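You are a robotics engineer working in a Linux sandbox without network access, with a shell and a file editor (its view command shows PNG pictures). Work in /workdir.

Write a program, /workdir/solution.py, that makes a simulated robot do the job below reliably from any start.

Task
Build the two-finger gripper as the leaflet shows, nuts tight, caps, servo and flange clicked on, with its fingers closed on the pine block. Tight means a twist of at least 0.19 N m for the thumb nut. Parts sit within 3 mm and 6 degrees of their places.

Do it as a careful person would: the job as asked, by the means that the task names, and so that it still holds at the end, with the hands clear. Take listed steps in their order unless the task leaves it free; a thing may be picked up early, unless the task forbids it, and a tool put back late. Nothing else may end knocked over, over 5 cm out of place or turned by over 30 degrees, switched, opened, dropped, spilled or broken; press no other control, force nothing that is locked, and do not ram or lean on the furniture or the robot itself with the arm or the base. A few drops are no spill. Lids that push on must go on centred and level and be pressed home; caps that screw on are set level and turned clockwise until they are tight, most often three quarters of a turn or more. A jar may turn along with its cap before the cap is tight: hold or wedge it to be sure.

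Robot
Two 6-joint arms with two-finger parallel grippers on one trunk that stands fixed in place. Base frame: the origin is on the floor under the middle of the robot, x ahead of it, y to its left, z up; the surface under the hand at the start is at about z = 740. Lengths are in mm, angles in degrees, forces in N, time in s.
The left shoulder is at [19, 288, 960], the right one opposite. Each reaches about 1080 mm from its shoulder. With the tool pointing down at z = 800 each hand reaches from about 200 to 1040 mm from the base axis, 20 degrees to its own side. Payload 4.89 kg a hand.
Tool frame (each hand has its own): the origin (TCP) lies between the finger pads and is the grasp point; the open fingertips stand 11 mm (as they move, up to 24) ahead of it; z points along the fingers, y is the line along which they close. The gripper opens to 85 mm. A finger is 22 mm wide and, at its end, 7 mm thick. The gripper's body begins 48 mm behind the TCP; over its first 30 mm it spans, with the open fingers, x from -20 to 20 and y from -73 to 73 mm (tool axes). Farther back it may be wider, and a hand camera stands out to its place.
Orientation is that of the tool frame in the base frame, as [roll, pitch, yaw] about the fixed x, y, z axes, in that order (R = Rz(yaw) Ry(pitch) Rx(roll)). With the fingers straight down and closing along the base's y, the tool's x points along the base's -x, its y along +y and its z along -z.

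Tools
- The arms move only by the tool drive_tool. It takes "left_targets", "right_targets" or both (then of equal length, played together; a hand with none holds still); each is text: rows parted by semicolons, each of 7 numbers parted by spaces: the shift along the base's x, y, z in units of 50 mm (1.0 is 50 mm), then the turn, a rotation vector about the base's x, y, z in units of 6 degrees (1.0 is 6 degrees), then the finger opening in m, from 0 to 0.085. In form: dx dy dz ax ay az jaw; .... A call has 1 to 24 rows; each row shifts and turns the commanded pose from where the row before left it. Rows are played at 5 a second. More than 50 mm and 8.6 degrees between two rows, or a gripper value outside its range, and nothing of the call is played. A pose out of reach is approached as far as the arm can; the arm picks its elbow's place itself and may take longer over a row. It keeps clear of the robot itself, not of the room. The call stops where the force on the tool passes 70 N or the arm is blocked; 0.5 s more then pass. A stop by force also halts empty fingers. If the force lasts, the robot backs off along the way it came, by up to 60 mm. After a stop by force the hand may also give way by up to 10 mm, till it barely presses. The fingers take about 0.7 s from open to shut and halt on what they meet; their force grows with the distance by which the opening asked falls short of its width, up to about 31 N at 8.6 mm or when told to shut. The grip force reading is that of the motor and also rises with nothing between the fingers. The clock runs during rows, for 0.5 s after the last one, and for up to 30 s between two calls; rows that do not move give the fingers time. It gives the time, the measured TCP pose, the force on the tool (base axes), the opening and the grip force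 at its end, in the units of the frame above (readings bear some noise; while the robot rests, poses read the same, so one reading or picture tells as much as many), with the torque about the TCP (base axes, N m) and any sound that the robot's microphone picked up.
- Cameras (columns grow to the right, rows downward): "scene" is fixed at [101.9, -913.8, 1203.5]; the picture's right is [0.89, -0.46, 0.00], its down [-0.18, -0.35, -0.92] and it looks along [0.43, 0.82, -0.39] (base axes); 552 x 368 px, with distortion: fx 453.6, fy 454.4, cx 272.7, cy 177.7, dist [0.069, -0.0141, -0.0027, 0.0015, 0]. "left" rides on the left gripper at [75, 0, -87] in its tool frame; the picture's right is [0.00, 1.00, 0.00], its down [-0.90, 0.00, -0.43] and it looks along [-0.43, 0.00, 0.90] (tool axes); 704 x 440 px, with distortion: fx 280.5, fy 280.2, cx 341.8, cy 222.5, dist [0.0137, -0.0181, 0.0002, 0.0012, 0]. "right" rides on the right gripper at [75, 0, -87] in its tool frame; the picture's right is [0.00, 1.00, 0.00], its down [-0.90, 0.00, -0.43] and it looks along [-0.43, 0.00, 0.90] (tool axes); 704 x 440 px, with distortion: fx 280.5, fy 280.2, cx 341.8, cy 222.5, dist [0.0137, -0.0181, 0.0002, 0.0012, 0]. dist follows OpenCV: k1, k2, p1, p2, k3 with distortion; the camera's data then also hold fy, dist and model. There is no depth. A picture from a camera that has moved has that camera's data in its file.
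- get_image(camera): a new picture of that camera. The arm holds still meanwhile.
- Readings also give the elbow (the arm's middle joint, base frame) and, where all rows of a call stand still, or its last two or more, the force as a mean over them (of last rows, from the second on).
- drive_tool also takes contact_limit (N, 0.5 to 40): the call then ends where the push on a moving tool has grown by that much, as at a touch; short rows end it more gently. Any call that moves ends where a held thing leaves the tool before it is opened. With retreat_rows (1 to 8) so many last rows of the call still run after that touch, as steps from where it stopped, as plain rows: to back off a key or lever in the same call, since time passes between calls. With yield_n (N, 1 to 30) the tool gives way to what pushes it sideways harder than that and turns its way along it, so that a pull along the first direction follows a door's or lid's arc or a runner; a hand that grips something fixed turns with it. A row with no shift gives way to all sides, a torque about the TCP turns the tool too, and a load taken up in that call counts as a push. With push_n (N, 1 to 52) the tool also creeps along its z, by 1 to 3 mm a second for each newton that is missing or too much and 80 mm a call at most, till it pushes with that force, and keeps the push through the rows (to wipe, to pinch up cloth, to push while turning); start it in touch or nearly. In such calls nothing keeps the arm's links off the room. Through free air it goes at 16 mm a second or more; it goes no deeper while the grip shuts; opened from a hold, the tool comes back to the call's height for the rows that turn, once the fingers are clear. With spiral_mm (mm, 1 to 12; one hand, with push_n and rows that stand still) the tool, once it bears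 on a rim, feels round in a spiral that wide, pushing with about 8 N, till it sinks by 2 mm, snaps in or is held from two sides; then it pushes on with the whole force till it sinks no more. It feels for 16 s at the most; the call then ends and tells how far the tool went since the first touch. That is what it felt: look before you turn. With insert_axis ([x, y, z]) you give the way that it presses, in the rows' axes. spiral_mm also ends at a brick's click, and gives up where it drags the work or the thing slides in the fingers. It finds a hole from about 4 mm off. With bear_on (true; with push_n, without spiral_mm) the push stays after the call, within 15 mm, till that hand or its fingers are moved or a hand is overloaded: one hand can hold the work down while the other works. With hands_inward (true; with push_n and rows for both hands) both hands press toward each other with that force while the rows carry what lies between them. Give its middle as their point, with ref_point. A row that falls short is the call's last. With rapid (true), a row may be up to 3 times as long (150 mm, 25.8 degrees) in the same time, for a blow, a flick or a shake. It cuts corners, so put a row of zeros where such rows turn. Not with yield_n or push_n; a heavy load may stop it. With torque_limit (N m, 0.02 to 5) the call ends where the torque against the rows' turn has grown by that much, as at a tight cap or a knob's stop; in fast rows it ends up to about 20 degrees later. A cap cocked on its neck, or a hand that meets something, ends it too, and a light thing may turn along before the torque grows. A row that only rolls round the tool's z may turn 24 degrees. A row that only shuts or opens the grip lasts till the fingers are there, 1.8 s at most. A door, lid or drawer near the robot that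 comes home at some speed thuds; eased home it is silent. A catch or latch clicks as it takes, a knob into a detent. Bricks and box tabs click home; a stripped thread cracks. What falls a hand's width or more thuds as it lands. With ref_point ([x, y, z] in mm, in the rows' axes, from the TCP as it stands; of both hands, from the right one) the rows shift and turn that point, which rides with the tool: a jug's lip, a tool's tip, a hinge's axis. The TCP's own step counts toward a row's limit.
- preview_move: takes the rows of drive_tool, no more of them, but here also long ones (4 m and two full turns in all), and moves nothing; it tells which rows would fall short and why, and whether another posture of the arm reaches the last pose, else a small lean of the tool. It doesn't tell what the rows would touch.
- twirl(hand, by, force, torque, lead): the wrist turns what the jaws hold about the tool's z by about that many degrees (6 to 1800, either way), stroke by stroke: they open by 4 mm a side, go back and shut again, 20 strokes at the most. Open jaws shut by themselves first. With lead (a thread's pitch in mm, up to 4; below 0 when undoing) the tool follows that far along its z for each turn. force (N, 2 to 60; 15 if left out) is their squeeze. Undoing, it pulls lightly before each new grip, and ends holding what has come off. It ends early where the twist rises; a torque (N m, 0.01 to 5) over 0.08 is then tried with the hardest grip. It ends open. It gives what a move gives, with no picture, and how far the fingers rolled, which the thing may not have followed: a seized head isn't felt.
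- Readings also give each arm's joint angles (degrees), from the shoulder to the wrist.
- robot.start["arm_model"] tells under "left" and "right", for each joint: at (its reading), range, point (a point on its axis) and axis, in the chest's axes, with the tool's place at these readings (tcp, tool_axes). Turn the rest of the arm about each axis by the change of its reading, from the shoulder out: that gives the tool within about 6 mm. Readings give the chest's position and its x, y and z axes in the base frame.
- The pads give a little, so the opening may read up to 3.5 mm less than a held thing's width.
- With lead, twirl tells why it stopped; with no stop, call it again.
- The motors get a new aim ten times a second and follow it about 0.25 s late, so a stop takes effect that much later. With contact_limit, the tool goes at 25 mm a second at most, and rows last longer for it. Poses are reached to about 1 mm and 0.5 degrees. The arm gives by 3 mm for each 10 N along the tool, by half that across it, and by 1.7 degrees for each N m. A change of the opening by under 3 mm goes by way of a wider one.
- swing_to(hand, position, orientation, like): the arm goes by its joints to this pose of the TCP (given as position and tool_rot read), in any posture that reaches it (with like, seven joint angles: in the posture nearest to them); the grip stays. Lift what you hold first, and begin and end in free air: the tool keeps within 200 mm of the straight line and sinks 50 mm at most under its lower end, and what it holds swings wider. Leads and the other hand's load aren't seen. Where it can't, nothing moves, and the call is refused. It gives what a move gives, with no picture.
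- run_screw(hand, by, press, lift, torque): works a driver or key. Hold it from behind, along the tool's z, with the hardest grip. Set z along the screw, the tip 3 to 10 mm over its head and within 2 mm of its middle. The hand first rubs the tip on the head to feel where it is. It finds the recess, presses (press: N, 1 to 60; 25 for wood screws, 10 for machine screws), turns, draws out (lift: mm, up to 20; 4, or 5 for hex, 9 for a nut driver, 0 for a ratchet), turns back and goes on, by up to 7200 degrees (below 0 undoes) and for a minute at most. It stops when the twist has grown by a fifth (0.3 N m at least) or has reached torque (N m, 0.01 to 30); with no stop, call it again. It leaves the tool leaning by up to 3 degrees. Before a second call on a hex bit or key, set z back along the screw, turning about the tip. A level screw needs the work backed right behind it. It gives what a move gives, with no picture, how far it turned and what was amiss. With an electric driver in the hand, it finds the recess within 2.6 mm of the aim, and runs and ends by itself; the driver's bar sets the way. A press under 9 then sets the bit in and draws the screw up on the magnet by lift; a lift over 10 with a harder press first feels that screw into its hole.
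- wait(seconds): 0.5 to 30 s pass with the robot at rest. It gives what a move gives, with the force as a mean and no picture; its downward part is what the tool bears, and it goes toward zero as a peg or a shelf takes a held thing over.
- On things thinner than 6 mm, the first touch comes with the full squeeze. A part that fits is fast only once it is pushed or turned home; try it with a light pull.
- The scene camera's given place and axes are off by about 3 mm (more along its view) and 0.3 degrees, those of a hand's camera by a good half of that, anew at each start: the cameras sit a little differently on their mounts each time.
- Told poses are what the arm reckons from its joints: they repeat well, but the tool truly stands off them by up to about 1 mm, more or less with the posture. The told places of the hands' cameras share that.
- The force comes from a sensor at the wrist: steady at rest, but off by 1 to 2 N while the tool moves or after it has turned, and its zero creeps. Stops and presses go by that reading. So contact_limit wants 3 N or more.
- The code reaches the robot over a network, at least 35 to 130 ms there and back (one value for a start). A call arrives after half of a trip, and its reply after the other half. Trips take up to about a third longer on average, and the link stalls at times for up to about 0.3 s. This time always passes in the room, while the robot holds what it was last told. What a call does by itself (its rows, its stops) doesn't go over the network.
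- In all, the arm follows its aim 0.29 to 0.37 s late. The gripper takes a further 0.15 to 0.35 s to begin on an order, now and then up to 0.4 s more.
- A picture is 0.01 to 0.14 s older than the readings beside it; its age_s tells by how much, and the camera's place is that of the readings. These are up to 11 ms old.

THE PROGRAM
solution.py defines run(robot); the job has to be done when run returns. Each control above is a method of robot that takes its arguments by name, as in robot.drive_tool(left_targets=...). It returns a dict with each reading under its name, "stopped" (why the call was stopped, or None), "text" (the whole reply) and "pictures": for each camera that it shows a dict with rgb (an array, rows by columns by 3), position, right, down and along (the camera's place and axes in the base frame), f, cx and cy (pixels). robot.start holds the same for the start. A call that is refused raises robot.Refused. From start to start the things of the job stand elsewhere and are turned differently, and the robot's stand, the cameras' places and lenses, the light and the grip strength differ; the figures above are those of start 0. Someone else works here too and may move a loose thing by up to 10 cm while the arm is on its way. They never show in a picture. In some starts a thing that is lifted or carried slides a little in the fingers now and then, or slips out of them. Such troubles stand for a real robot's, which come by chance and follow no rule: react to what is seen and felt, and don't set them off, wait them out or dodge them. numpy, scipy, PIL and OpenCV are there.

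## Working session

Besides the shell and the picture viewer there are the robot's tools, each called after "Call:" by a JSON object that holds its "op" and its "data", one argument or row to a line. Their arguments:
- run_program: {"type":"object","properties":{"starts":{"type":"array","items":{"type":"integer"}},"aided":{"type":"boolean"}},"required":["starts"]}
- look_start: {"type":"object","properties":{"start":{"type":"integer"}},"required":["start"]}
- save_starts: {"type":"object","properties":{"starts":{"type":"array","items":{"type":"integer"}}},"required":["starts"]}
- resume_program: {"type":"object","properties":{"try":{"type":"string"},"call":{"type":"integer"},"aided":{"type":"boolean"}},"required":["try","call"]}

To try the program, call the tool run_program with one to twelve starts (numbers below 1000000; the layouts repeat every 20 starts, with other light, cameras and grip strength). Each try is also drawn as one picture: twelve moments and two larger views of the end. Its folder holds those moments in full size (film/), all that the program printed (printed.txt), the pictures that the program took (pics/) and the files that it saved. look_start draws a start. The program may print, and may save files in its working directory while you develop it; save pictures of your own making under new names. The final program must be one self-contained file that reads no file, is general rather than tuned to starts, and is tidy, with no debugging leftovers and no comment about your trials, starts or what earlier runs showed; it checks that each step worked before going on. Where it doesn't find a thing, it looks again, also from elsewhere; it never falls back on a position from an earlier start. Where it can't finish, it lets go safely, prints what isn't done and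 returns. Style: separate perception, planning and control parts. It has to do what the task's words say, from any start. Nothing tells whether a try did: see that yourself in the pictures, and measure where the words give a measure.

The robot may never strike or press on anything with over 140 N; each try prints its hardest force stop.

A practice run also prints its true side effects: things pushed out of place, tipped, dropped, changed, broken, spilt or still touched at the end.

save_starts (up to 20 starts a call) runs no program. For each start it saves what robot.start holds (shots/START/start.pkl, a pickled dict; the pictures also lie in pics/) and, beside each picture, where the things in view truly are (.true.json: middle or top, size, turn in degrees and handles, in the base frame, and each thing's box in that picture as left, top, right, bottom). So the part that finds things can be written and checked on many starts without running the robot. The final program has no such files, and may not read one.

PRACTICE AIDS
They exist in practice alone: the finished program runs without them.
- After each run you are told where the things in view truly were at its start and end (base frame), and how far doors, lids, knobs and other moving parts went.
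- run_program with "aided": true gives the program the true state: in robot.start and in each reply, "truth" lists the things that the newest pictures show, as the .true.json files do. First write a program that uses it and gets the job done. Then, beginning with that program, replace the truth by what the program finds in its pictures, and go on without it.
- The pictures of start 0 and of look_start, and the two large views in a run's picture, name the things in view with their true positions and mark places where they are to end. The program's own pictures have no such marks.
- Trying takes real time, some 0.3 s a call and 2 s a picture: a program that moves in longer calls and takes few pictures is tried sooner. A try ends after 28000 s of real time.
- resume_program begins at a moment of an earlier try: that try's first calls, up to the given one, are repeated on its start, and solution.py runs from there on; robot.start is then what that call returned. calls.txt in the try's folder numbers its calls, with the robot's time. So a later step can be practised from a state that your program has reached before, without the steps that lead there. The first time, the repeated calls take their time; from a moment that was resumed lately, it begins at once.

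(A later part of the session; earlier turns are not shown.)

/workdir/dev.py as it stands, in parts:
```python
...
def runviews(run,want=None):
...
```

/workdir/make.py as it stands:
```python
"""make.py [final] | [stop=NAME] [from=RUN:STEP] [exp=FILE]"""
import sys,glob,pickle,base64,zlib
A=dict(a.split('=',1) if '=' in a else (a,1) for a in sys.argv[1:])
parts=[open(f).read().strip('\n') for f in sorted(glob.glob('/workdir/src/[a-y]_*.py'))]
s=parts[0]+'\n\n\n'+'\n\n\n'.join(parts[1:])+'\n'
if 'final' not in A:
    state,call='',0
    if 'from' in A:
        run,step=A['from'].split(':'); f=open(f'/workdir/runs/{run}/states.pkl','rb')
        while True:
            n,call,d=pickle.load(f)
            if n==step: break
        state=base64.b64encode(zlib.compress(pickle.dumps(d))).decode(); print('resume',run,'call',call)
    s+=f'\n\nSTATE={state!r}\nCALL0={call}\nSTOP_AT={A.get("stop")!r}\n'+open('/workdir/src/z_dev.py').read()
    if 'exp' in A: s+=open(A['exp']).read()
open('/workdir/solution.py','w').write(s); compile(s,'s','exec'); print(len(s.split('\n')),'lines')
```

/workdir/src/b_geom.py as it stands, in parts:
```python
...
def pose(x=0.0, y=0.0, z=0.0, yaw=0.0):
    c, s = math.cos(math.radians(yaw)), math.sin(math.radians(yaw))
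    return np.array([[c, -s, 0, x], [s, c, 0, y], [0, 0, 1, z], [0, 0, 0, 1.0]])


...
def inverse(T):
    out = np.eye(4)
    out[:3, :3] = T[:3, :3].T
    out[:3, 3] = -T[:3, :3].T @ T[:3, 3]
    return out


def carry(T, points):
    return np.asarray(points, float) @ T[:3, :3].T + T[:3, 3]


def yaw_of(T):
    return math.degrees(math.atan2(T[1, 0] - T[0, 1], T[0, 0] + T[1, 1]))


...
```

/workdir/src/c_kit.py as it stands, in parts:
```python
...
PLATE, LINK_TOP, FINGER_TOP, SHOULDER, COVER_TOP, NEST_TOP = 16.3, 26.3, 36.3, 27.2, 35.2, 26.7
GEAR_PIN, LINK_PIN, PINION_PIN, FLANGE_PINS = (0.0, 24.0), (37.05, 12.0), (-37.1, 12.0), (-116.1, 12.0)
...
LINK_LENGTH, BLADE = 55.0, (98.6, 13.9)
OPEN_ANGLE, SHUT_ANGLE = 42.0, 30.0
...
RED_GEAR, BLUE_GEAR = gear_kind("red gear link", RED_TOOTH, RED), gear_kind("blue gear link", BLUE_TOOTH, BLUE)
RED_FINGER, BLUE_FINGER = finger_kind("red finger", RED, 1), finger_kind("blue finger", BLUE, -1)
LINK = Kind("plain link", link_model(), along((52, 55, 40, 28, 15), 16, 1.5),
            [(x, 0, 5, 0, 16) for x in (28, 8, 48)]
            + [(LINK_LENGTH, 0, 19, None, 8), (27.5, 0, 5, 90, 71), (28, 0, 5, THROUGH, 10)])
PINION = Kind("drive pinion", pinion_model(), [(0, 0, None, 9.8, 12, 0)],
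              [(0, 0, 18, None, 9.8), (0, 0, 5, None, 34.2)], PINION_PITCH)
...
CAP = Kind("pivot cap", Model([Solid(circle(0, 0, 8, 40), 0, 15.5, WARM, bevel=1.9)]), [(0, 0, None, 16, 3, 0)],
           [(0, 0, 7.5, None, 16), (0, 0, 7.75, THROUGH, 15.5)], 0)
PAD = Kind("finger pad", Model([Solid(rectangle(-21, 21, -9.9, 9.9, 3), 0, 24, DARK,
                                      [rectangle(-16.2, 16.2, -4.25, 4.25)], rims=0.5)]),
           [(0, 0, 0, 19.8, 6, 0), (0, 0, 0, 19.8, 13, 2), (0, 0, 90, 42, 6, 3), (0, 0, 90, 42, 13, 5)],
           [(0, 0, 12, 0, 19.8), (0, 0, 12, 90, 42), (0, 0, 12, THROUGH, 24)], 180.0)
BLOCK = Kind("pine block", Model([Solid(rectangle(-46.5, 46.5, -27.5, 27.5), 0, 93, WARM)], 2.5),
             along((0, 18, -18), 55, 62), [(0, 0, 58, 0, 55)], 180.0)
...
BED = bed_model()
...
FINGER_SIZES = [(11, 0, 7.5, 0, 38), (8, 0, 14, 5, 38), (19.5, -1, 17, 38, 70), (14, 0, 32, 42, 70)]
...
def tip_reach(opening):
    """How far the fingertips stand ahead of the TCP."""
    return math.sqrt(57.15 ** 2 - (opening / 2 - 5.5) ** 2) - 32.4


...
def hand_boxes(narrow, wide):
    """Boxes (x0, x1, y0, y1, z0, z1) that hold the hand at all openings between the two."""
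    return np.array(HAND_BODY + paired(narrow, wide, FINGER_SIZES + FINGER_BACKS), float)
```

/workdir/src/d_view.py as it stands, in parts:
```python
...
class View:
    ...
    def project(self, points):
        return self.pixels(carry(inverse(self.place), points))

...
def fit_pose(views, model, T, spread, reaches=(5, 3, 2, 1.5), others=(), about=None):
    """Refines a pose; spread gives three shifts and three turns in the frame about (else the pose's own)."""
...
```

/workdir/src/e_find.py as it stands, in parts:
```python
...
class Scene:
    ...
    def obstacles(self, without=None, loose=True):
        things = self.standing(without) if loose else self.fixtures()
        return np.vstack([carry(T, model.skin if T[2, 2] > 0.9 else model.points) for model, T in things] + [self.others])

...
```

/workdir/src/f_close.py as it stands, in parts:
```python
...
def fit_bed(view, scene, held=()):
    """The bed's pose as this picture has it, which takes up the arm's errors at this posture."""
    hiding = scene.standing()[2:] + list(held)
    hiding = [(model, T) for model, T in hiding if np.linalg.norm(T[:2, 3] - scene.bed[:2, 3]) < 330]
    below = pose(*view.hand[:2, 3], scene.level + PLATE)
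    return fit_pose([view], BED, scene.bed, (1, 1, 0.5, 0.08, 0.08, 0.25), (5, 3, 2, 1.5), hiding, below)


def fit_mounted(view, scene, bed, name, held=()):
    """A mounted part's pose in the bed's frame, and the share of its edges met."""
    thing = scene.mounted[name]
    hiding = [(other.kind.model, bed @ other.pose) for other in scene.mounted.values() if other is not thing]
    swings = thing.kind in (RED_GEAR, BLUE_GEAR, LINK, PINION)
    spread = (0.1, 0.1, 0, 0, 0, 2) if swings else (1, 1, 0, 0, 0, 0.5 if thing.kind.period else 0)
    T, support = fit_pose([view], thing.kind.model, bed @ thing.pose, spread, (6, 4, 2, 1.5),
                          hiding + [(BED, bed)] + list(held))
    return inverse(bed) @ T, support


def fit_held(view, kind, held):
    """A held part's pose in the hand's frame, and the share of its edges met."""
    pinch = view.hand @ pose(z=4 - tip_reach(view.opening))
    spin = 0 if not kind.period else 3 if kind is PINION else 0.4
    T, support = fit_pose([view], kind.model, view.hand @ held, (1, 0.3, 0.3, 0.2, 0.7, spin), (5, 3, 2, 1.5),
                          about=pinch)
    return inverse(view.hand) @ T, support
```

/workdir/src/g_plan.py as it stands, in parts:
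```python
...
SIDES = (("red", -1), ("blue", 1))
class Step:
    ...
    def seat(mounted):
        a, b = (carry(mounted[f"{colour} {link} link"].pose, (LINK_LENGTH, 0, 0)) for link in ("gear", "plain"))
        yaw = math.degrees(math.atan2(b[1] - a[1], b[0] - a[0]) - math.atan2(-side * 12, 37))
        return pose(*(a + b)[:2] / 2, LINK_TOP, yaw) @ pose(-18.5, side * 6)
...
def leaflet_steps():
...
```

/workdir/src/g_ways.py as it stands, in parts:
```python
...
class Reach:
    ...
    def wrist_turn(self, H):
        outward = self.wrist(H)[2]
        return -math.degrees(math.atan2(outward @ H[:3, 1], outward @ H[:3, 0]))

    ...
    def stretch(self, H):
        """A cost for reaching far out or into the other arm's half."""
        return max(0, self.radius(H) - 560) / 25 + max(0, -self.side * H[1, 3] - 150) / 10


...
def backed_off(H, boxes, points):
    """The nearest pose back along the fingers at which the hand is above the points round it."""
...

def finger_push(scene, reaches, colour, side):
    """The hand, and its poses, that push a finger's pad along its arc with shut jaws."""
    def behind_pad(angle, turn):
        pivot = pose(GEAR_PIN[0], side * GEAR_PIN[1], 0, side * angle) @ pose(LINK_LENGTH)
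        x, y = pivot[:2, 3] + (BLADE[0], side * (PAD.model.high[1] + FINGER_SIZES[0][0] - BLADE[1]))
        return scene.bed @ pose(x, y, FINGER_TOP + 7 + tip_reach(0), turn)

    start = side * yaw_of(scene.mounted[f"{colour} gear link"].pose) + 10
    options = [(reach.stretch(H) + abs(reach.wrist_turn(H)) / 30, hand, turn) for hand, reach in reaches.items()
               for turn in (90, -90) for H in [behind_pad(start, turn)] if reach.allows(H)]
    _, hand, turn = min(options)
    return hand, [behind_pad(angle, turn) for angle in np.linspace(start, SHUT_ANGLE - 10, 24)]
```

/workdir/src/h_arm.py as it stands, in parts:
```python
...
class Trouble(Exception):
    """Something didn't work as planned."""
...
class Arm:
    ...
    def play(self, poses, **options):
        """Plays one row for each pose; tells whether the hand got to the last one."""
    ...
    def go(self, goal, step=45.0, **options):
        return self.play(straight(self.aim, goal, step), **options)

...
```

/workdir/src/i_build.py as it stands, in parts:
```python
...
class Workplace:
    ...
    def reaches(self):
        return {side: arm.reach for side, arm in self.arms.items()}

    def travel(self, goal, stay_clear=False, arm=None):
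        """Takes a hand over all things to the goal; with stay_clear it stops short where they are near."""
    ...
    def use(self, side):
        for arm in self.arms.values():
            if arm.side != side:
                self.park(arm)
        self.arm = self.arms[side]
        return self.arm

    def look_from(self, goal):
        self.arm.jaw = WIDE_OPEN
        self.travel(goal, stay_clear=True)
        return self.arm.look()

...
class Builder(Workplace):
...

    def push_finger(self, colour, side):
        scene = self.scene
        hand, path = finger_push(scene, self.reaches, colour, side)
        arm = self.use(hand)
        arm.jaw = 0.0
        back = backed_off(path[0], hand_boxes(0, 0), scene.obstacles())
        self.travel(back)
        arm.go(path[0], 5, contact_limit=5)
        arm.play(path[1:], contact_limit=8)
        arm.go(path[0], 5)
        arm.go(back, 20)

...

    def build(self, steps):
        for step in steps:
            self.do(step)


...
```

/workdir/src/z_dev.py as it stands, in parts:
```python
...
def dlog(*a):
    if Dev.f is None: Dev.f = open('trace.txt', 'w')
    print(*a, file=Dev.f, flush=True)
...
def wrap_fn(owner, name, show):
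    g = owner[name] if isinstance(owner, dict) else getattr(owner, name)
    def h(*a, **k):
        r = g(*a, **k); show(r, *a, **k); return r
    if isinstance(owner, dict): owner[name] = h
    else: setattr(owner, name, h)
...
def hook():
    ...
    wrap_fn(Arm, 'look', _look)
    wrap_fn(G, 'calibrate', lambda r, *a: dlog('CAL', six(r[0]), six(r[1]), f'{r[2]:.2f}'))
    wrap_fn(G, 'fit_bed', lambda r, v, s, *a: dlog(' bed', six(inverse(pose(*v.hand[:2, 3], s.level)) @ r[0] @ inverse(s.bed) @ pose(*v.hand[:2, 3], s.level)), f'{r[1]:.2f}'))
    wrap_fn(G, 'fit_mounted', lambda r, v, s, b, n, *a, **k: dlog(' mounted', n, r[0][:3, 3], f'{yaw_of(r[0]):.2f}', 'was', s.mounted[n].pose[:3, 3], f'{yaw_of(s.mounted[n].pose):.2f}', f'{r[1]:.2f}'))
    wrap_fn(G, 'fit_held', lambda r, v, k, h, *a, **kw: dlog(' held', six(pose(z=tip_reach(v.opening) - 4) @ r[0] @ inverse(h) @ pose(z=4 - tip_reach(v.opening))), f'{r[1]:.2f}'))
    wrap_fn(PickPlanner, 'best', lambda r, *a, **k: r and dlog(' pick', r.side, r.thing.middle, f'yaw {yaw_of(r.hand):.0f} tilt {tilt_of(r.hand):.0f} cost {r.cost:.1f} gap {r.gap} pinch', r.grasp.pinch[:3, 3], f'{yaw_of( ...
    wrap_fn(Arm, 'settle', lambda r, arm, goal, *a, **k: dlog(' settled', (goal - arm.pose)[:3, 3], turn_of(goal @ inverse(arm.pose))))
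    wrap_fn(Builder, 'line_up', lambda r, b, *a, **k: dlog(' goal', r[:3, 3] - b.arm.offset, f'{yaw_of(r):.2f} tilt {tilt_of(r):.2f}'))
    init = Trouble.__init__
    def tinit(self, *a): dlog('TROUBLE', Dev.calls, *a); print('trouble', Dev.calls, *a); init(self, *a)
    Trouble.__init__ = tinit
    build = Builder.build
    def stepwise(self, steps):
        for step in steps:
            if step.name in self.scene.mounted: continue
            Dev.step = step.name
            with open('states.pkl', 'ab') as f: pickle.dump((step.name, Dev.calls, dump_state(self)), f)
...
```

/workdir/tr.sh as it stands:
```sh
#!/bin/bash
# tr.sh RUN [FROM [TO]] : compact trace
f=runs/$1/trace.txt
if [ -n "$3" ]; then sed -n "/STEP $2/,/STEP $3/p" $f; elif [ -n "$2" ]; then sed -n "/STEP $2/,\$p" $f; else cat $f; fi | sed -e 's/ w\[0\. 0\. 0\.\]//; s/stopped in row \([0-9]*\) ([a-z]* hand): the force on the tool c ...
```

View /workdir/tmp/a.png

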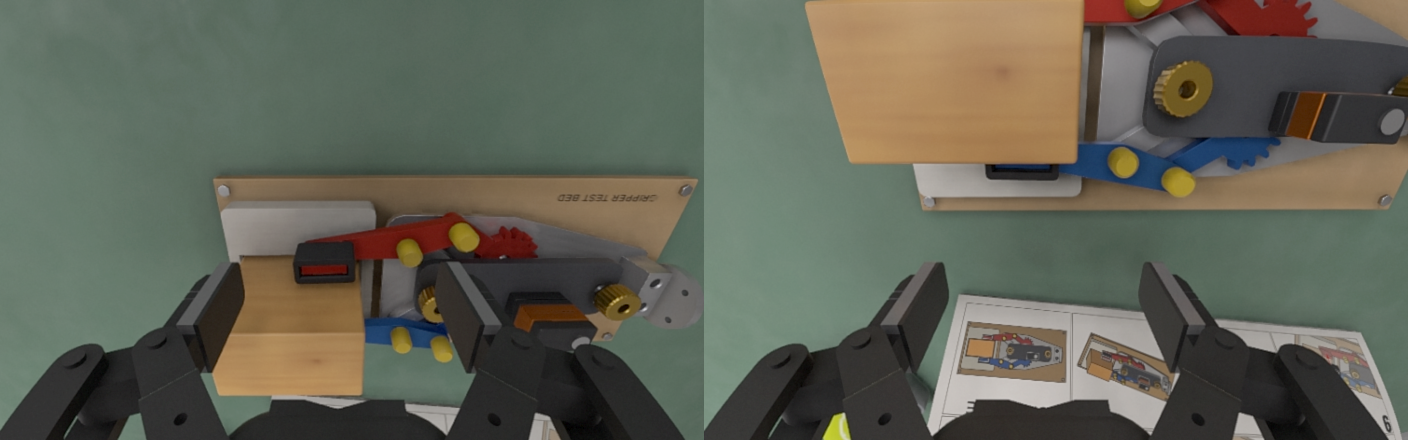

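View /workdir/tmp/leaf2.png

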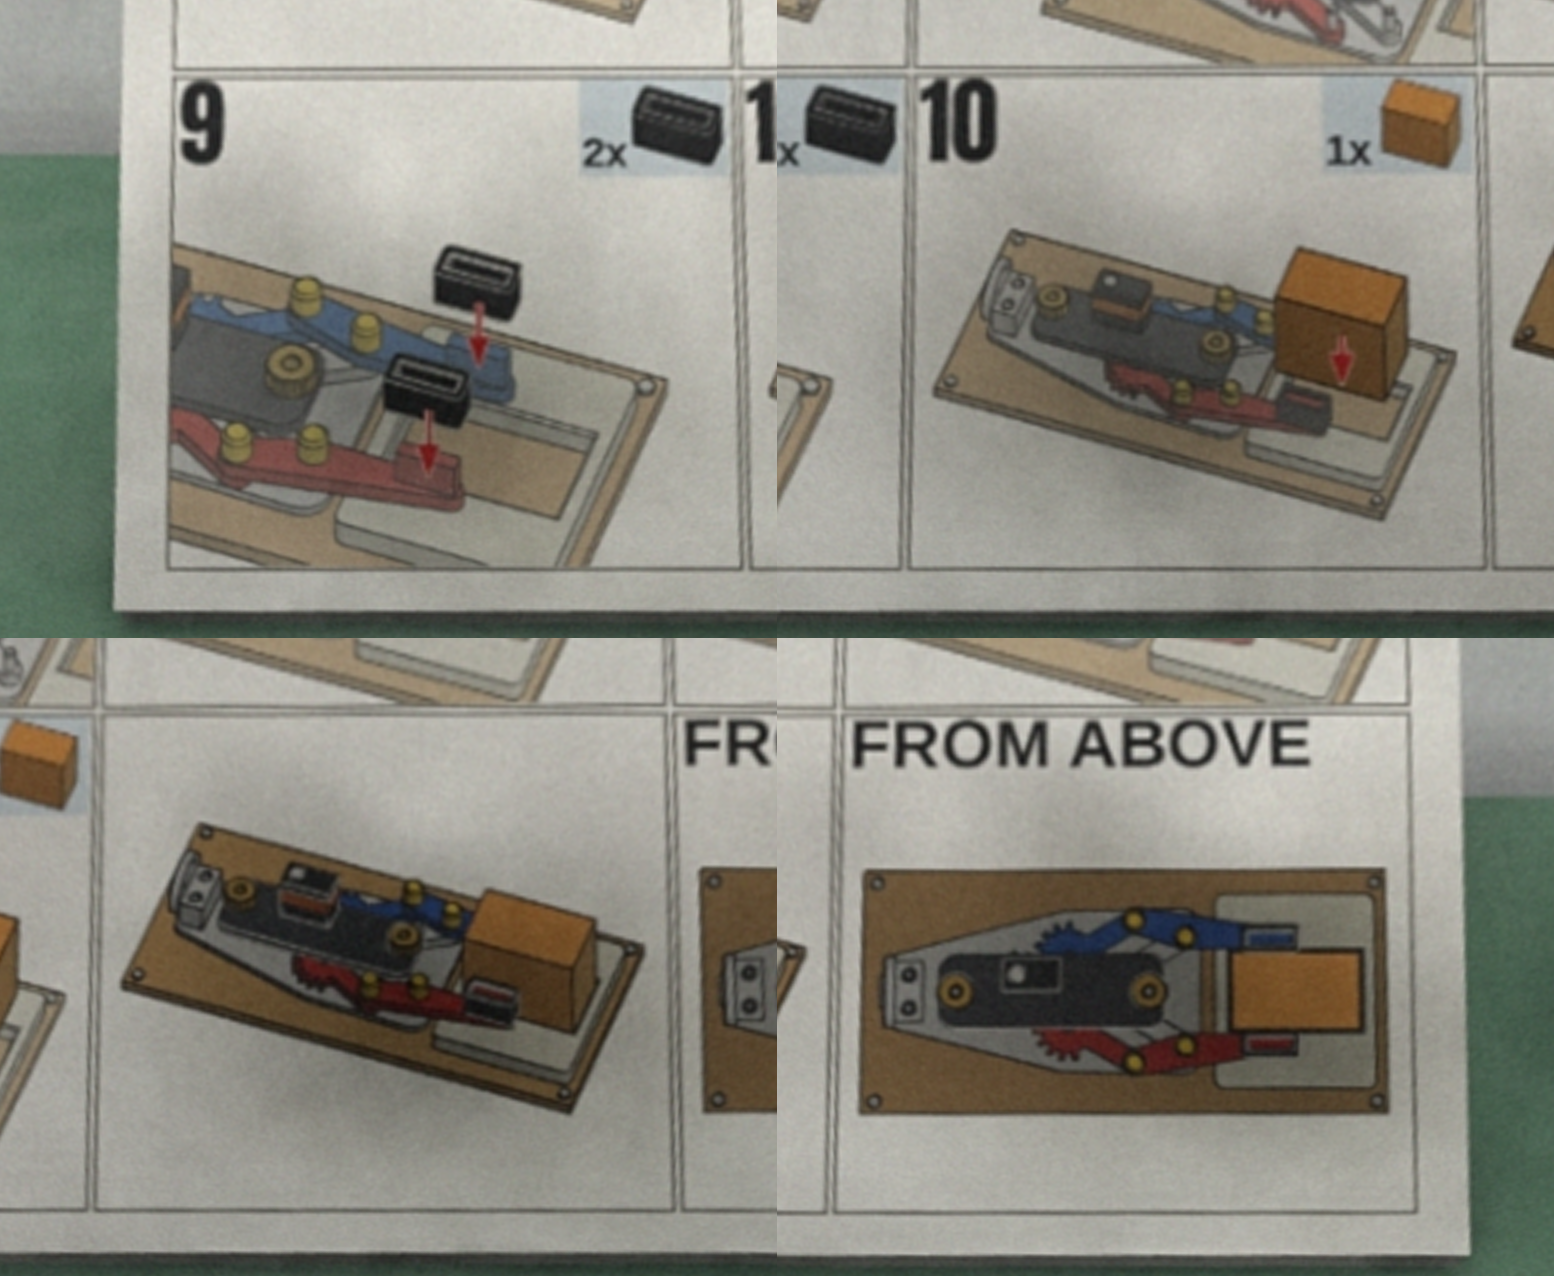

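```bash
cd /workdir && python - <<'EOF'
p='/workdir/src/g_ways.py'; s=open(p).read()
s=s[:s.index("def finger_push(")]
s+='''def finger_push(scene, reaches, colour, side, spot):
    """The hand, and its poses, that push a finger along its arc with the side of the shut jaws.

    spot is where they bear: how far along the finger, how far outside its pivot, and how high.
    """
    def behind(angle):
        pivot = pose(GEAR_PIN[0], side * GEAR_PIN[1], 0, side * angle) @ pose(LINK_LENGTH)
        x, y = pivot[:2, 3] + (spot[0], side * (spot[1] + FINGER_SIZES[0][0]))
        return scene.bed @ pose(x, y, spot[2] + tip_reach(0), -side * 90)

    start = side * yaw_of(scene.mounted[f"{colour} gear link"].pose) + 10
    path = [behind(angle) for angle in np.linspace(start, SHUT_ANGLE - 12, 24)]
    return min(reaches, key=lambda hand: abs(reaches[hand].wrist_turn(path[0]))), path
'''
open(p,'w').write(s)
p='/workdir/src/g_plan.py'; s=open(p).read()
s+='''

def swing_linkage(mounted, angle):
    """Puts the links at an angle, and with them all that they carry."""
    for (colour, side), link in itertools.product(SIDES, ("gear", "plain")):
        thing = mounted[f"{colour} {link} link"]
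        thing.pose = pose(*thing.pose[:3, 3], side * angle)
    for step in leaflet_steps():
        if step.kind in (RED_FINGER, BLUE_FINGER, CAP, PAD):
            mounted[step.name].pose = step.seat(mounted)


def pad_gaps(mounted, colour, side):
    """How far both ends of a pad stand off the block."""
    ends = carry(mounted[f"{colour} pad"].pose, [(x, 0, 0) for x in (-18, 18)])
    return np.abs(carry(inverse(mounted["pine block"].pose), ends)[:, 1]) - BLOCK.model.high[1] - PAD.model.high[1]
'''
open(p,'w').write(s)
p='/workdir/src/i_build.py'; s=open(p).read()
a=s.index("    def push_finger("); b=s.index("    def build(")
s=s[:a]+'''    def push_finger(self, colour, side, spot, force):
        scene = self.scene
        hand, path = finger_push(scene, self.reaches, colour, side, spot)
        arm = self.use(hand)
        arm.jaw = 0.0
        back = backed_off(path[0], hand_boxes(0, 0), scene.obstacles())
        self.travel(back)
        arm.go(path[0], 5, contact_limit=5)
        arm.play(path[1:], contact_limit=force)
        arm.go(path[0], 5)
        arm.go(back, 20)

    def measure_closure(self, colour, side):
        scene = self.scene
        view = self.look_from(scene.bed @ pose(125, side * 62, 115, -side * 90))
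        bed = fit_bed(view, scene)[0]
        for name in (f"{colour} gear link", f"{colour} finger", f"{colour} pad", "pine block"):
            for _ in range(2):
                scene.mounted[name].pose = fit_mounted(view, scene, bed, name)[0]
        return pad_gaps(scene.mounted, colour, side)

    def close_fingers(self):
        for k, (spot, force) in enumerate((((58, -1, 29), 6), ((88, -4, 43), 12))):
            for colour, side in SIDES:
                self.push_finger(colour, side, spot, force)
                if k == 0 and side < 0:
                    swing_linkage(self.scene.mounted, SHUT_ANGLE + 1)
                print(colour, self.measure_closure(colour, side))

'''+s[b:]
open(p,'w').write(s)
EOF
python make.py from=012_start2:end
```

```text
resume 012_start2 call 535
2013 lines
```

Call:
{"op": "resume_program", "data": {
  "try": "012_start2",
  "call": 535
}}

```text
start 2: the program ran to its end; ended at 1102 s after 36 calls; force stops 0; side effects: none; picture: runs/015_start2/film.png
truly, at the start (base frame, mm): blue gear link middle [836.0, 249.0, 754.0], turned -19.0 degrees; plain link middle [414.0, 3.0, 754.0], turned 24.0 degrees; blue finger middle [588.0, 257.0, 756.0], turned -67.0 degrees; finger pad middle [395.0, -95.0, 752.0], turned -25.0 degrees; red gear link middle [459.0, -535.0, 754.0], turned 65.0 degrees; plain link middle [732.0, -352.0, 754.0], turned 71.0 degrees; red finger middle [467.0, -375.0, 756.0], turned 69.0 degrees; finger pad middle [588.0, -393.0, 752.0], turned 104.0 degrees; drive pinion middle [535.0, -275.0, 752.0], turned -99.0 degrees; gear cover middle [648.0, 446.0, 747.0], turned -83.0 degrees; pine block middle [613.0, -481.0, 786.0], turned -170.0 degrees; pivot cap middle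 [412.0, 215.0, 748.0], turned 119.0 degrees; pivot cap middle [694.0, 237.0, 748.0], turned 35.0 degrees; thumb nut middle [493.0, 308.0, 749.0], turned -70.0 degrees; pivot cap middle [586.0, -277.0, 748.0], turned -18.0 degrees; pivot cap middle [400.0, -346.0, 748.0], turned 176.0 degrees
truly, at the end (base frame, mm): blue gear link middle [627.0, -26.0, 770.0], turned -64.0 degrees; plain link middle [570.0, -71.0, 770.0], turned -118.0 degrees; blue finger middle [638.0, -113.0, 782.0], turned -88.0 degrees; finger pad middle [632.0, -158.0, 788.0], turned -90.0 degrees; red gear link middle [563.0, -26.0, 770.0], turned -117.0 degrees; plain link middle [619.0, -72.0, 770.0], turned -64.0 degrees; red finger middle [550.0, -113.0, 782.0], turned -92.0 degrees; finger pad middle [556.0, -158.0, 788.0], turned 89.0 degrees; drive pinion middle [607.0, 27.0, 768.0], turned -2.0 degrees; gear cover middle [595.0, 2.0, 774.0], turned -90.0 degrees; pine block middle [594.0, -175.0, 796.0], turned -90.0 degrees; pivot cap middle [546.0, -59.0, 784.0], turned 180.0 degrees; pivot cap middle [632.0, -96.0, 784.0], turned -40.0 degrees; thumb nut middle [595.0, 72.0, 787.0], turned 28.0 degrees; pivot cap middle [557.0, -96.0, 784.0], turned 12.0 degrees; pivot cap middle [643.0, -59.0, 784.0], turned -168.0 degrees
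red [0.18 0.38]
blue [1.12 0.9 ]
red [0.02 0.57]
blue [1.   0.97]
calls 571 step end real 136
```

```bash
cd /workdir && W=170 ./tr.sh 015_start2 | grep "STOP\|mounted\|n23\|TROU" | awk '!/mounted/ || (++n%2==0)'
```

```text
 538 t1010.8 r n23 d[ 26.23 -18.38 0. ] j0.0 {'cl': 6} -> [ 532.8 -117.7 792.3] y-0.1 F [-2.5, 0.0, -0.5] o 0.0 19.7 STOP r19 
 mounted red gear link [ -0.11 -23.82 16.3 ] -26.61 was [ -0.14 -23.93 16.3 ] -26.67 0.54
 mounted red finger [ 48.15 -47.91 26.3 ] -1.40 was [ 47.95 -48.47 26.3 ] -0.72 0.64
 mounted red pad [147.02 -36.79 36.3 ] -0.32 was [147.01 -36.85 36.3 ] -0.21 0.70
 mounted pine block [165.44 0.89 10. ] 180.00 was [165.44 0.85 10. ] 179.92 0.84
 547 t1035.7 l n23 d[-19.1 -10.77 0. ] j0.0 {'cl': 6} -> [ 655.7 -116.6 791.3] y-179.6 F [2.2, 0.2, 0.1] o 0.0 28.8 STOP r16 
 mounted blue gear link [-0.02 23.94 16.3 ] 24.85 was [-0.02 24.06 16.3 ] 26.08 0.56
 mounted blue finger [50.26 52.93 26.3 ] -1.15 was [49.86 52.59 26.3 ] -0.81 0.30
 mounted blue pad [148.33 36.91 36.3 ] 0.42 was [148.3 36.95 36.3 ] 0.19 0.72
 mounted pine block [165.28 -1.28 10. ] -179.23 was [165.24 -1.15 10. ] -179.41 0.83
 556 t1060.6 r n23 d[15.79 -8.18 0. ] j0.0 {'cl': 12} -> [ 536.6 -148.1 806.8] y-0.3 F [-2.7, 0.3, -1.1] o 0.0 25.7 STOP r18 
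 mounted red gear link [ -0.11 -23.72 16.3 ] -26.69 was [ -0.11 -23.76 16.3 ] -26.67 0.61
 mounted red finger [ 48.81 -48.2 26.3 ] -1.16 was [ 48.78 -48.17 26.3 ] -1.18 0.69
 mounted red pad [147.98 -36.77 36.3 ] -0.67 was [147.95 -36.78 36.3 ] -0.51 0.64
 mounted pine block [165.31 0.99 10. ] -179.81 was [165.28 0.92 10. ] -179.66 0.84
 565 t1087.0 l n23 d[-14.45 -7.15 0. ] j0.0 {'cl': 12} -> [ 651.7 -147. 806. ] y-179.6 F [2.4, 0.6, -0.3] o 0.0 26.3 STOP r22 
 mounted blue gear link [-0.01 23.81 16.3 ] 26.06 was [-0.01 23.87 16.3 ] 25.99 0.61
 mounted blue finger [49.42 47.69 26.3 ] 1.58 was [50.06 51.7 26.3 ] -0.68 0.76
 mounted blue pad [148.33 36.71 36.3 ] 0.43 was [148.32 36.72 36.3 ] 0.43 0.75
 mounted pine block [165.58 -1.53 10. ] -179.52 was [165.57 -1.51 10. ] -179.57 0.86
```

```bash
cd /workdir && cat > t16.py <<'EOF'
from dev import *
V=runviews(sys.argv[1]); ims=[]
for k in sys.argv[2:]:
    v=V[int(k)]; S=v.scene; side=1 if (inverse(S.bed)@v.hand)[1,3]>0 else -1
    c=v.project(carry(S.bed,(146,side*33,55))); s=7
    im=cv2.warpAffine(v.rgb,np.array([[s,0,350-s*c[0]],[0,s,200-s*c[1]]]),(700,400),flags=cv2.INTER_CUBIC)
    ims.append((255*(im/255.)**.55).astype(np.uint8))
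Image.fromarray(np.vstack([np.hstack(ims[k:k+2]) for k in range(0,len(ims),2)])).save('tmp/a.png')
EOF
python t16.py 015_start2 0 1 2 3
```

```text
(no output)
```

View /workdir/tmp/a.png

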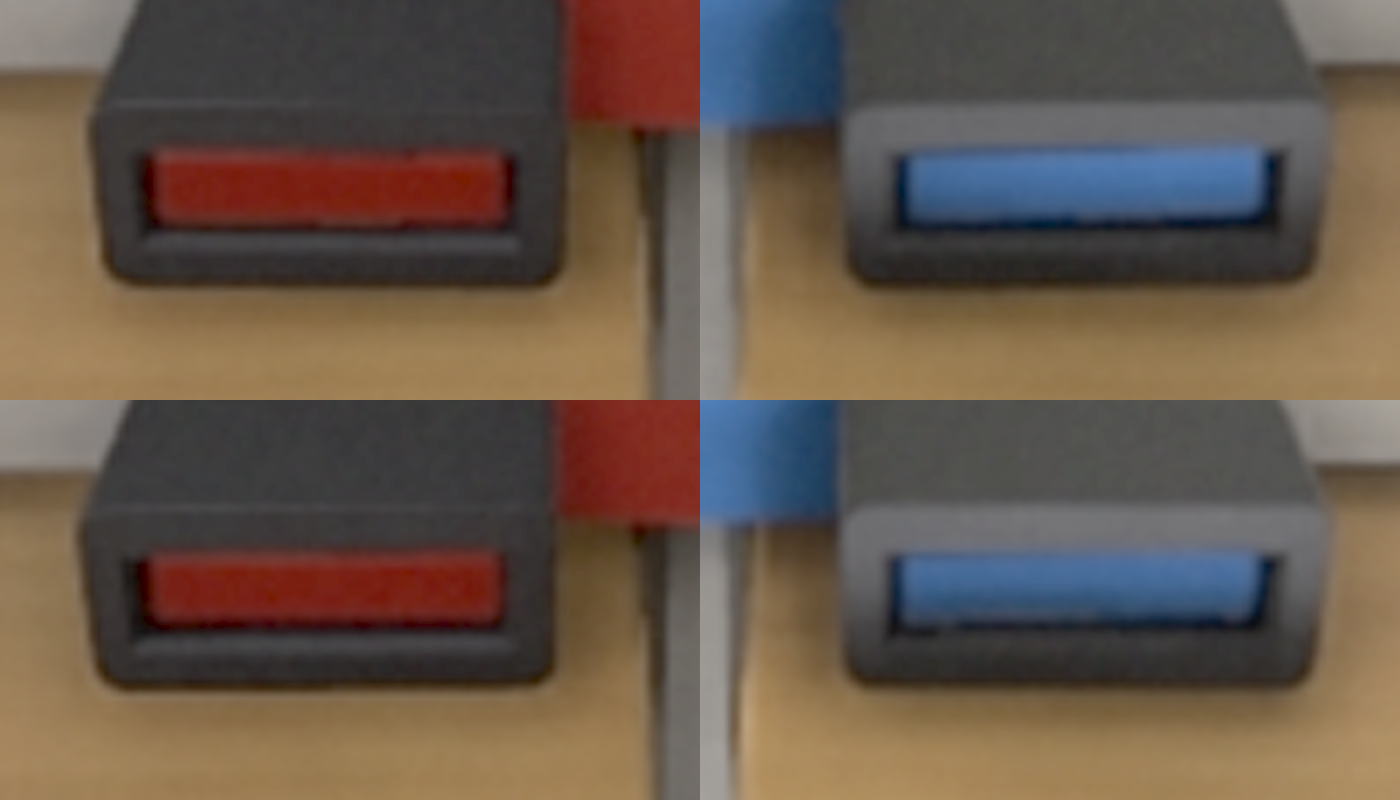

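```bash
cd /workdir && python - <<'EOF'
p='/workdir/src/g_ways.py'; s=open(p).read()
s=s[:s.index("def finger_push(")].rstrip('\n')+'\n'
open(p,'w').write(s)
p='/workdir/src/g_plan.py'; s=open(p).read()
s+='''

def cap_push(mounted, colour, side):
    """The points, in the bed's frame, through which the rear cap's outer side is pushed to shut a finger."""
    angles = np.linspace(side * yaw_of(mounted[f"{colour} gear link"].pose) + 9, SHUT_ANGLE, 12)
    return [(GEAR_PIN[0] + x, side * (GEAR_PIN[1] + y + CAP.model.high[1]), FINGER_TOP + 3)
            for x, y in LINK_LENGTH * np.column_stack([np.cos(np.radians(angles)), np.sin(np.radians(angles))])]


def pad_push(mounted, colour, side):
    """The points through which a pad's outer face is pushed to lay it against the block."""
    x, y = mounted[f"{colour} pad"].pose[:2, 3]
    gap = pad_gaps(mounted, colour, side).mean()
    return [(x, y + side * (PAD.model.high[1] + off), FINGER_TOP + 3) for off in np.linspace(7, -gap - 0.6, 10)]
'''
open(p,'w').write(s)
p='/workdir/src/i_build.py'; s=open(p).read()
a=s.index("    def push_finger("); b=s.index("    def build(")
s=s[:a]+'''    def push(self, points, side, yaw):
        """Takes the side of the shut jaws through points of the bed's frame, from outside inward."""
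        arm, scene = self.arm, self.scene
        arm.jaw = 0.0
        path = [scene.bed @ pose(x, y + side * FINGER_SIZES[0][0], z + tip_reach(0), yaw) for x, y, z in points]
        back = backed_off(path[0], hand_boxes(0, 0), scene.obstacles())
        self.travel(back)
        if arm.go(path[0], 5, contact_limit=5):
            arm.play(path[1:], contact_limit=8)
            arm.go(path[0], 5)
        arm.go(back, 20)

    def inspect_finger(self, colour, side, yaw):
        """Looks down along the block's side; gives the link's angle and the pad's gap."""
        scene = self.scene
        view = self.look_from(scene.bed @ pose(115, side * 36, 125, yaw) @ pose(75))
        bed = fit_bed(view, scene)[0]
        for name in (f"{colour} gear link", f"{colour} finger", f"{colour} pad", "pine block") * 2:
            scene.mounted[name].pose = fit_mounted(view, scene, bed, name)[0]
        return side * yaw_of(scene.mounted[f"{colour} gear link"].pose), pad_gaps(scene.mounted, colour, side).mean()

    def close_fingers(self):
        scene = self.scene
        _, hand, yaw = min((reach.stretch(H) + abs(reach.wrist_turn(H)) / 30, hand, yaw)
                           for hand, reach in self.reaches.items() for yaw in (90, -90)
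                           for H in [scene.bed @ pose(100, 0, 60, yaw)])
        self.use(hand)
        self.push(cap_push(scene.mounted, *SIDES[0]), SIDES[0][1], yaw)
        swing_linkage(scene.mounted, SHUT_ANGLE + 1)
        shut = 0
        for colour, side in SIDES * 3:
            angle, gap = self.inspect_finger(colour, side, yaw)
            print(colour, round(angle, 1), pad_gaps(scene.mounted, colour, side))
            if angle > SHUT_ANGLE + 1.3:
                self.push(cap_push(scene.mounted, colour, side), side, yaw)
            elif gap > 0.5:
                self.push(pad_push(scene.mounted, colour, side), side, yaw)

'''+s[b:]
open(p,'w').write(s)
EOF
python make.py from=012_start2:end
```

```text
resume 012_start2 call 535
2021 lines
```

Call:
{"op": "resume_program", "data": {
  "try": "012_start2",
  "call": 535
}}

```text
start 2: the program ran to its end; ended at 1090 s after 48 calls; force stops 0; side effects: none; picture: runs/016_start2/film.png
truly, at the start (base frame, mm): blue gear link middle [836.0, 249.0, 754.0], turned -19.0 degrees; plain link middle [414.0, 3.0, 754.0], turned 24.0 degrees; blue finger middle [588.0, 257.0, 756.0], turned -67.0 degrees; finger pad middle [395.0, -95.0, 752.0], turned -25.0 degrees; red gear link middle [459.0, -535.0, 754.0], turned 65.0 degrees; plain link middle [732.0, -352.0, 754.0], turned 71.0 degrees; red finger middle [467.0, -375.0, 756.0], turned 69.0 degrees; finger pad middle [588.0, -393.0, 752.0], turned 104.0 degrees; drive pinion middle [535.0, -275.0, 752.0], turned -99.0 degrees; gear cover middle [648.0, 446.0, 747.0], turned -83.0 degrees; pine block middle [613.0, -481.0, 786.0], turned -170.0 degrees; pivot cap middle [412.0, 215.0, 748.0], turned 119.0 degrees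; pivot cap middle [694.0, 237.0, 748.0], turned 35.0 degrees; thumb nut middle [493.0, 308.0, 749.0], turned -70.0 degrees; pivot cap middle [586.0, -277.0, 748.0], turned -18.0 degrees; pivot cap middle [400.0, -346.0, 748.0], turned 176.0 degrees
truly, at the end (base frame, mm): plain link middle [569.0, -71.0, 770.0], turned -120.0 degrees; blue finger middle [641.0, -111.0, 782.0], turned -91.0 degrees; finger pad middle [633.0, -155.0, 788.0], turned -90.0 degrees; red gear link middle [562.0, -26.0, 770.0], turned -120.0 degrees; red finger middle [550.0, -111.0, 782.0], turned -89.0 degrees; finger pad middle [558.0, -156.0, 788.0], turned 90.0 degrees; gear cover middle [595.0, 2.0, 774.0], turned -90.0 degrees; pine block middle [596.0, -175.0, 796.0], turned -90.0 degrees; pivot cap middle [543.0, -58.0, 784.0], turned 176.0 degrees; pivot cap middle [636.0, -94.0, 784.0], turned -35.0 degrees; thumb nut middle [595.0, 72.0, 787.0], turned 28.0 degrees; pivot cap middle [556.0, -94.0, 784.0], turned 10.0 degrees; pivot cap middle [648.0, -57.0, 784.0], turned -163.0 degrees; thumb nut middle [595.0, -68.0, 787.0], turned -147.0 degrees; servo motor middle [607.0, 17.0, 796.0], turned -90.0 degrees; wrist flange middle [595.0, 112.0, 782.0], turned -90.0 degrees
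red 30.8 [4.28 4.08]
blue 32.4 [1.42 1.54]
red 31.4 [6.93 6.54]
blue 31.3 [1.39 1.6 ]
red 30.3 [7.1  6.73]
blue 30.7 [1.31 1.44]
calls 583 step end real 118
```

```bash
cd /workdir && W=150 ./tr.sh 016_start2 | grep "STOP\|mounted\|'cl': 8\|TROU" | awk '!/mounted/ || (int(n++/4)%2==1)'; python t16.py 016_start2 0 1 4 5
```

```text
 538 t1010.2 r n11 d[ 15.14 -12.94 0. ] j0.0 {'cl': 8} -> [523.3 -59.2 803. ] y0.0 F [-3.4, -1.5, -0.3] o 0.0 28.8 
 mounted red gear link [ -0.09 -23.66 16.3 ] -30.78 was [ -0.13 -23.85 16.3 ] -30.56 0.74
 mounted red finger [ 46.97 -51.42 26.3 ] -2.21 was [ 46.99 -51.61 26.3 ] -1.92 0.72
 mounted red pad [145.63 -40.92 36.3 ] 0.06 was [145.55 -39.13 36.3 ] 0.11 0.57
 mounted pine block [165.14 0.58 10. ] 179.76 was [165.13 0.57 10. ] 179.75 0.80
 545 t1021.8 r n9 d[11.78 -0.02 0. ] j0.0 {'cl': 8} -> [ 536.4 -157.3 803. ] y0.0 F [-2.5, 0.7, 0.1] o 0.0 25.3 
 mounted blue gear link [-0.09 24.08 16.3 ] 32.36 was [-0.09 24.11 16.3 ] 32.35 0.74
 mounted blue finger [49.06 53.68 26.3 ] -1.82 was [48.35 53.56 26.3 ] -1.59 0.26
 mounted blue pad [144.62 39.75 36.3 ] -0.09 was [144.65 39.74 36.3 ] -0.09 0.40
 mounted pine block [165.12 0.77 10. ] 179.72 was [165.12 0.77 10. ] 179.73 0.79
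 552 t1034.7 r n11 d[-8.85 -6.34 0. ] j0.0 {'cl': 8} -> [665.7 -59.5 802.5] y-0.1 F [2.2, 0.6, -0.6] o 0.0 19.9 
 mounted red gear link [ -0.03 -23.61 16.3 ] -31.36 was [ -0.05 -23.62 16.3 ] -31.32 0.77
 mounted red finger [ 45.97 -51.3 26.3 ] -3.29 was [ 46.12 -51.25 26.3 ] -3.22 0.37
 mounted red pad [145.22 -43.43 36.3 ] 0.50 was [145.22 -43.42 36.3 ] 0.32 0.32
 mounted pine block [165.23 0.67 10. ] 179.88 was [165.22 0.67 10. ] 179.86 0.75
 559 t1046.4 r n11 d[ 8.1 -5.73 0. ] j0.0 {'cl': 8} -> [523.7 -59.4 802.9] y-0.1 F [-0.6, 0.6, -0.4] o 0.0 27.9 
 mounted blue gear link [-0.13 23.88 16.3 ] 31.31 was [-0.11 23.95 16.3 ] 31.41 0.71
 mounted blue finger [50.2 52.6 26.3] -1.95 was [49.67 52.86 26.3 ] -1.82 0.36
 mounted blue pad [145.16 39.74 36.3 ] 0.05 was [145.14 39.74 36.3 ] 0.01 0.38
 mounted pine block [165.05 0.75 10. ] 179.72 was [165.06 0.74 10. ] 179.74 0.77
 566 t1059.8 r n11 d[-8.09 -5.68 0. ] j0.0 {'cl': 8} -> [665.3 -59.8 802.6] y-0.1 F [-0.4, 0.5, -0.6] o 0.0 28.6 
 mounted red gear link [ -0.06 -23.63 16.3 ] -30.27 was [ -0.05 -23.62 16.3 ] -30.29 0.77
 mounted red finger [ 45.51 -50.75 26.3 ] -3.64 was [ 45.59 -50.95 26.3 ] -3.54 0.36
 mounted red pad [145.41 -43.62 36.3 ] 0.51 was [145.4 -43.63 36.3 ] 0.48 0.31
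 mounted pine block [165.23 0.67 10. ] 179.93 was [165.22 0.68 10. ] 179.90 0.74
 573 t1070.9 r n9 d[14.51 -0.02 0. ] j0.0 {'cl': 8} -> [ 536.4 -157.2 802.9] y0.0 F [-3.1, 0.4, -0.8] o 0.0 26.3 
 mounted blue gear link [-0.18 23.84 16.3 ] 30.70 was [-0.16 23.86 16.3 ] 30.73 0.72
 mounted blue finger [50.68 52.04 26.3 ] -1.73 was [50.57 52.13 26.3 ] -1.78 0.39
 mounted blue pad [145.34 39.76 36.3 ] 0.04 was [145.33 39.76 36.3 ] 0.04 0.38
 mounted pine block [165.12 0.93 10. ] 179.83 was [165.13 0.93 10. ] 179.84 0.80
 580 t1083.1 r n9 d[-8.97 0.01 0. ] j0.0 {'cl': 8} -> [ 653.3 -156.7 803.1] y0.0 F [2.4, -0.9, -0.2] o 0.0 26.3 
```

View /workdir/tmp/a.png

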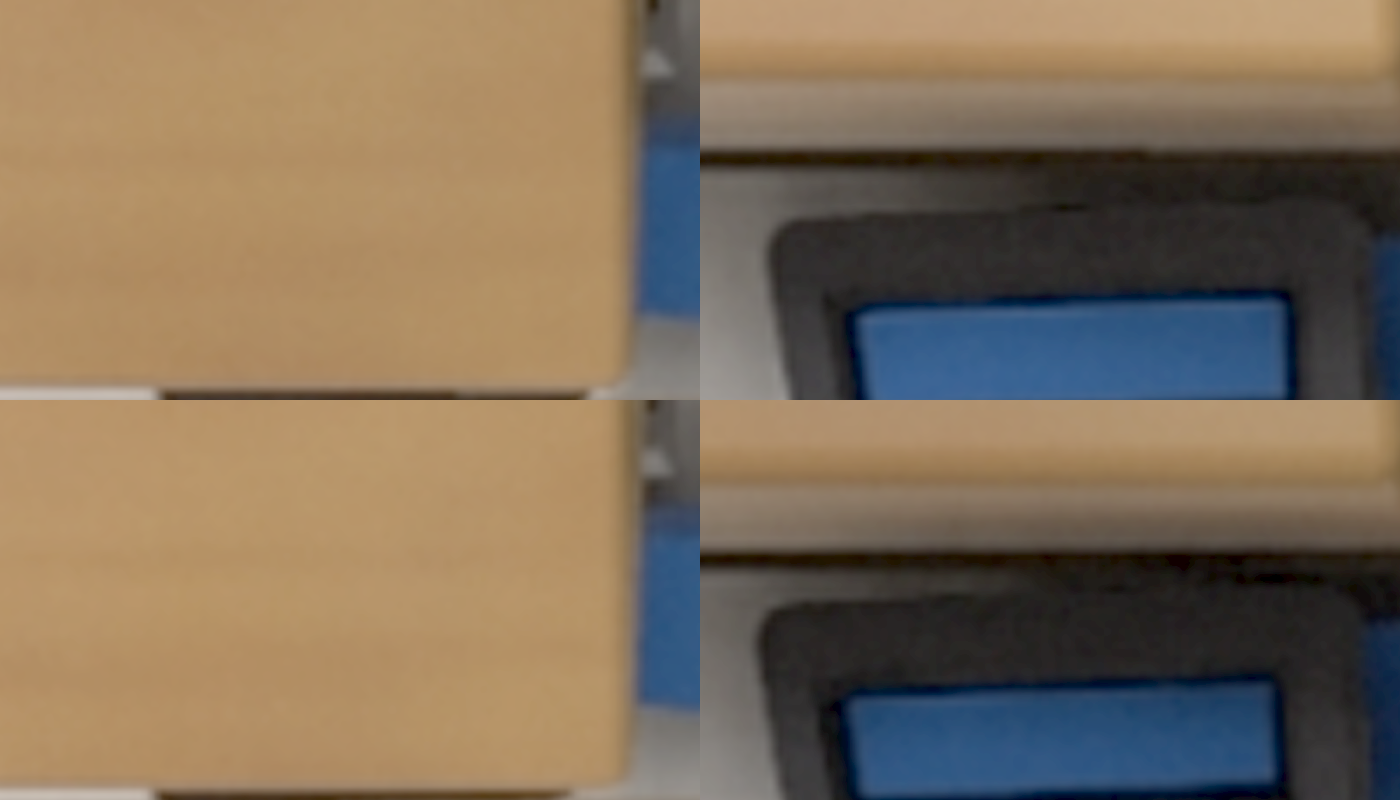

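```bash
cd /workdir && python - <<'EOF'
p='/workdir/src/f_close.py'; s=open(p).read()
a=s.index("def fit_mounted("); b=s.index("def fit_held(")
s=s[:a]+'''def fit_mounted(view, scene, bed, name, held=(), changes=(np.eye(4),)):
    """A mounted part's pose in the bed's frame, and the share of its edges met; the fit begins at each change."""
    thing = scene.mounted[name]
    hiding = [(other.kind.model, bed @ other.pose) for other in scene.mounted.values() if other is not thing]
    swings = thing.kind in (RED_GEAR, BLUE_GEAR, LINK, PINION)
    spread = (0.1, 0.1, 0, 0, 0, 2) if swings else (1, 1, 0, 0, 0, 0.7 if thing.kind.period else 0)
    T, support = max((fit_pose([view], thing.kind.model, bed @ thing.pose @ change, spread, (6, 4, 2, 1.5),
                               hiding + [(BED, bed)] + list(held)) for change in changes), key=lambda fit: fit[1])
    return inverse(bed) @ T, support


'''+s[b:]
open(p,'w').write(s)
p='/workdir/src/g_plan.py'; s=open(p).read()
s=s.replace("+ 9, SHUT_ANGLE, 12)","+ 9, SHUT_ANGLE - 0.5, 12)")
a=s.index("def pad_gaps("); b=s.index("def cap_push(")
s=s[:a]+'''def pad_gap(mounted, colour):
    """How far a pad stands off the block."""
    middle = (inverse(mounted["pine block"].pose) @ mounted[f"{colour} pad"].pose)[:3, 3]
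    return abs(middle[1]) - BLOCK.model.high[1] - PAD.model.high[1]


'''+s[b:]
s=s.replace("gap = pad_gaps(mounted, colour, side).mean()","gap = pad_gap(mounted, colour)")
open(p,'w').write(s)
p='/workdir/src/i_build.py'; s=open(p).read()
a=s.index("    def inspect_finger("); b=s.index("    def build(")
s=s[:a]+'''    def inspect_finger(self, colour, side, yaw):
        """Looks down along the block's side; gives the link's angle and the pad's gap."""
        scene = self.scene
        view = self.look_from(scene.bed @ pose(115, side * 36, 125, yaw) @ pose(75))
        bed = fit_bed(view, scene)[0]
        for name, changes in ((f"{colour} gear link", [pose(yaw=turn) for turn in range(-4, 17, 4)[::side]]),
                              ("pine block", [pose()]),
                              (f"{colour} pad", [pose(y=y) for y in range(-8, 9, 2)])):
            scene.mounted[name].pose = fit_mounted(view, scene, bed, name, (), changes)[0]
        return side * yaw_of(scene.mounted[f"{colour} gear link"].pose), pad_gap(scene.mounted, colour)

    def close_fingers(self):
        """Swings the links shut by their caps, then lays both pads against the block."""
        scene = self.scene
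        _, hand, yaw = min((reach.stretch(H) + abs(reach.wrist_turn(H)) / 30, hand, yaw)
                           for hand, reach in self.reaches.items() for yaw in (90, -90)
                           for H in [scene.bed @ pose(100, 0, 60, yaw)])
        self.use(hand)
        for colour, side in SIDES:
            self.push(cap_push(scene.mounted, colour, side), side, yaw)
            swing_linkage(scene.mounted, SHUT_ANGLE + 1)
        seen_shut = 0
        for turn, (colour, side) in enumerate(SIDES * 6):
            angle, gap = self.inspect_finger(colour, side, yaw)
            seen_shut += 1
            if angle > SHUT_ANGLE + 2 + 0.2 * turn:
                seen_shut = 0
                self.push(cap_push(scene.mounted, colour, side), side, yaw)
            elif gap > 0.6 + 0.1 * turn:
                seen_shut = 0
                self.push(pad_push(scene.mounted, colour, side), side, yaw)
            if seen_shut == 2:
                return
        raise Trouble("the fingers aren't closed on the block")

'''+s[b:]
s=s.replace("[pose(yaw=turn) for turn in range(-4, 17, 4)[::side]]","[pose(yaw=side * turn) for turn in range(-4, 17, 4)]")
open(p,'w').write(s)
p='/workdir/src/z_dev.py'; s=open(p).read()
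s=s.replace("    init = Trouble.__init__","    wrap_fn(Builder, 'inspect_finger', lambda r, b, c, *a: dlog(' finger', c, np.array(r)))\n    init = Trouble.__init__")
open(p,'w').write(s)
EOF
python make.py
```

```text
2031 lines
```

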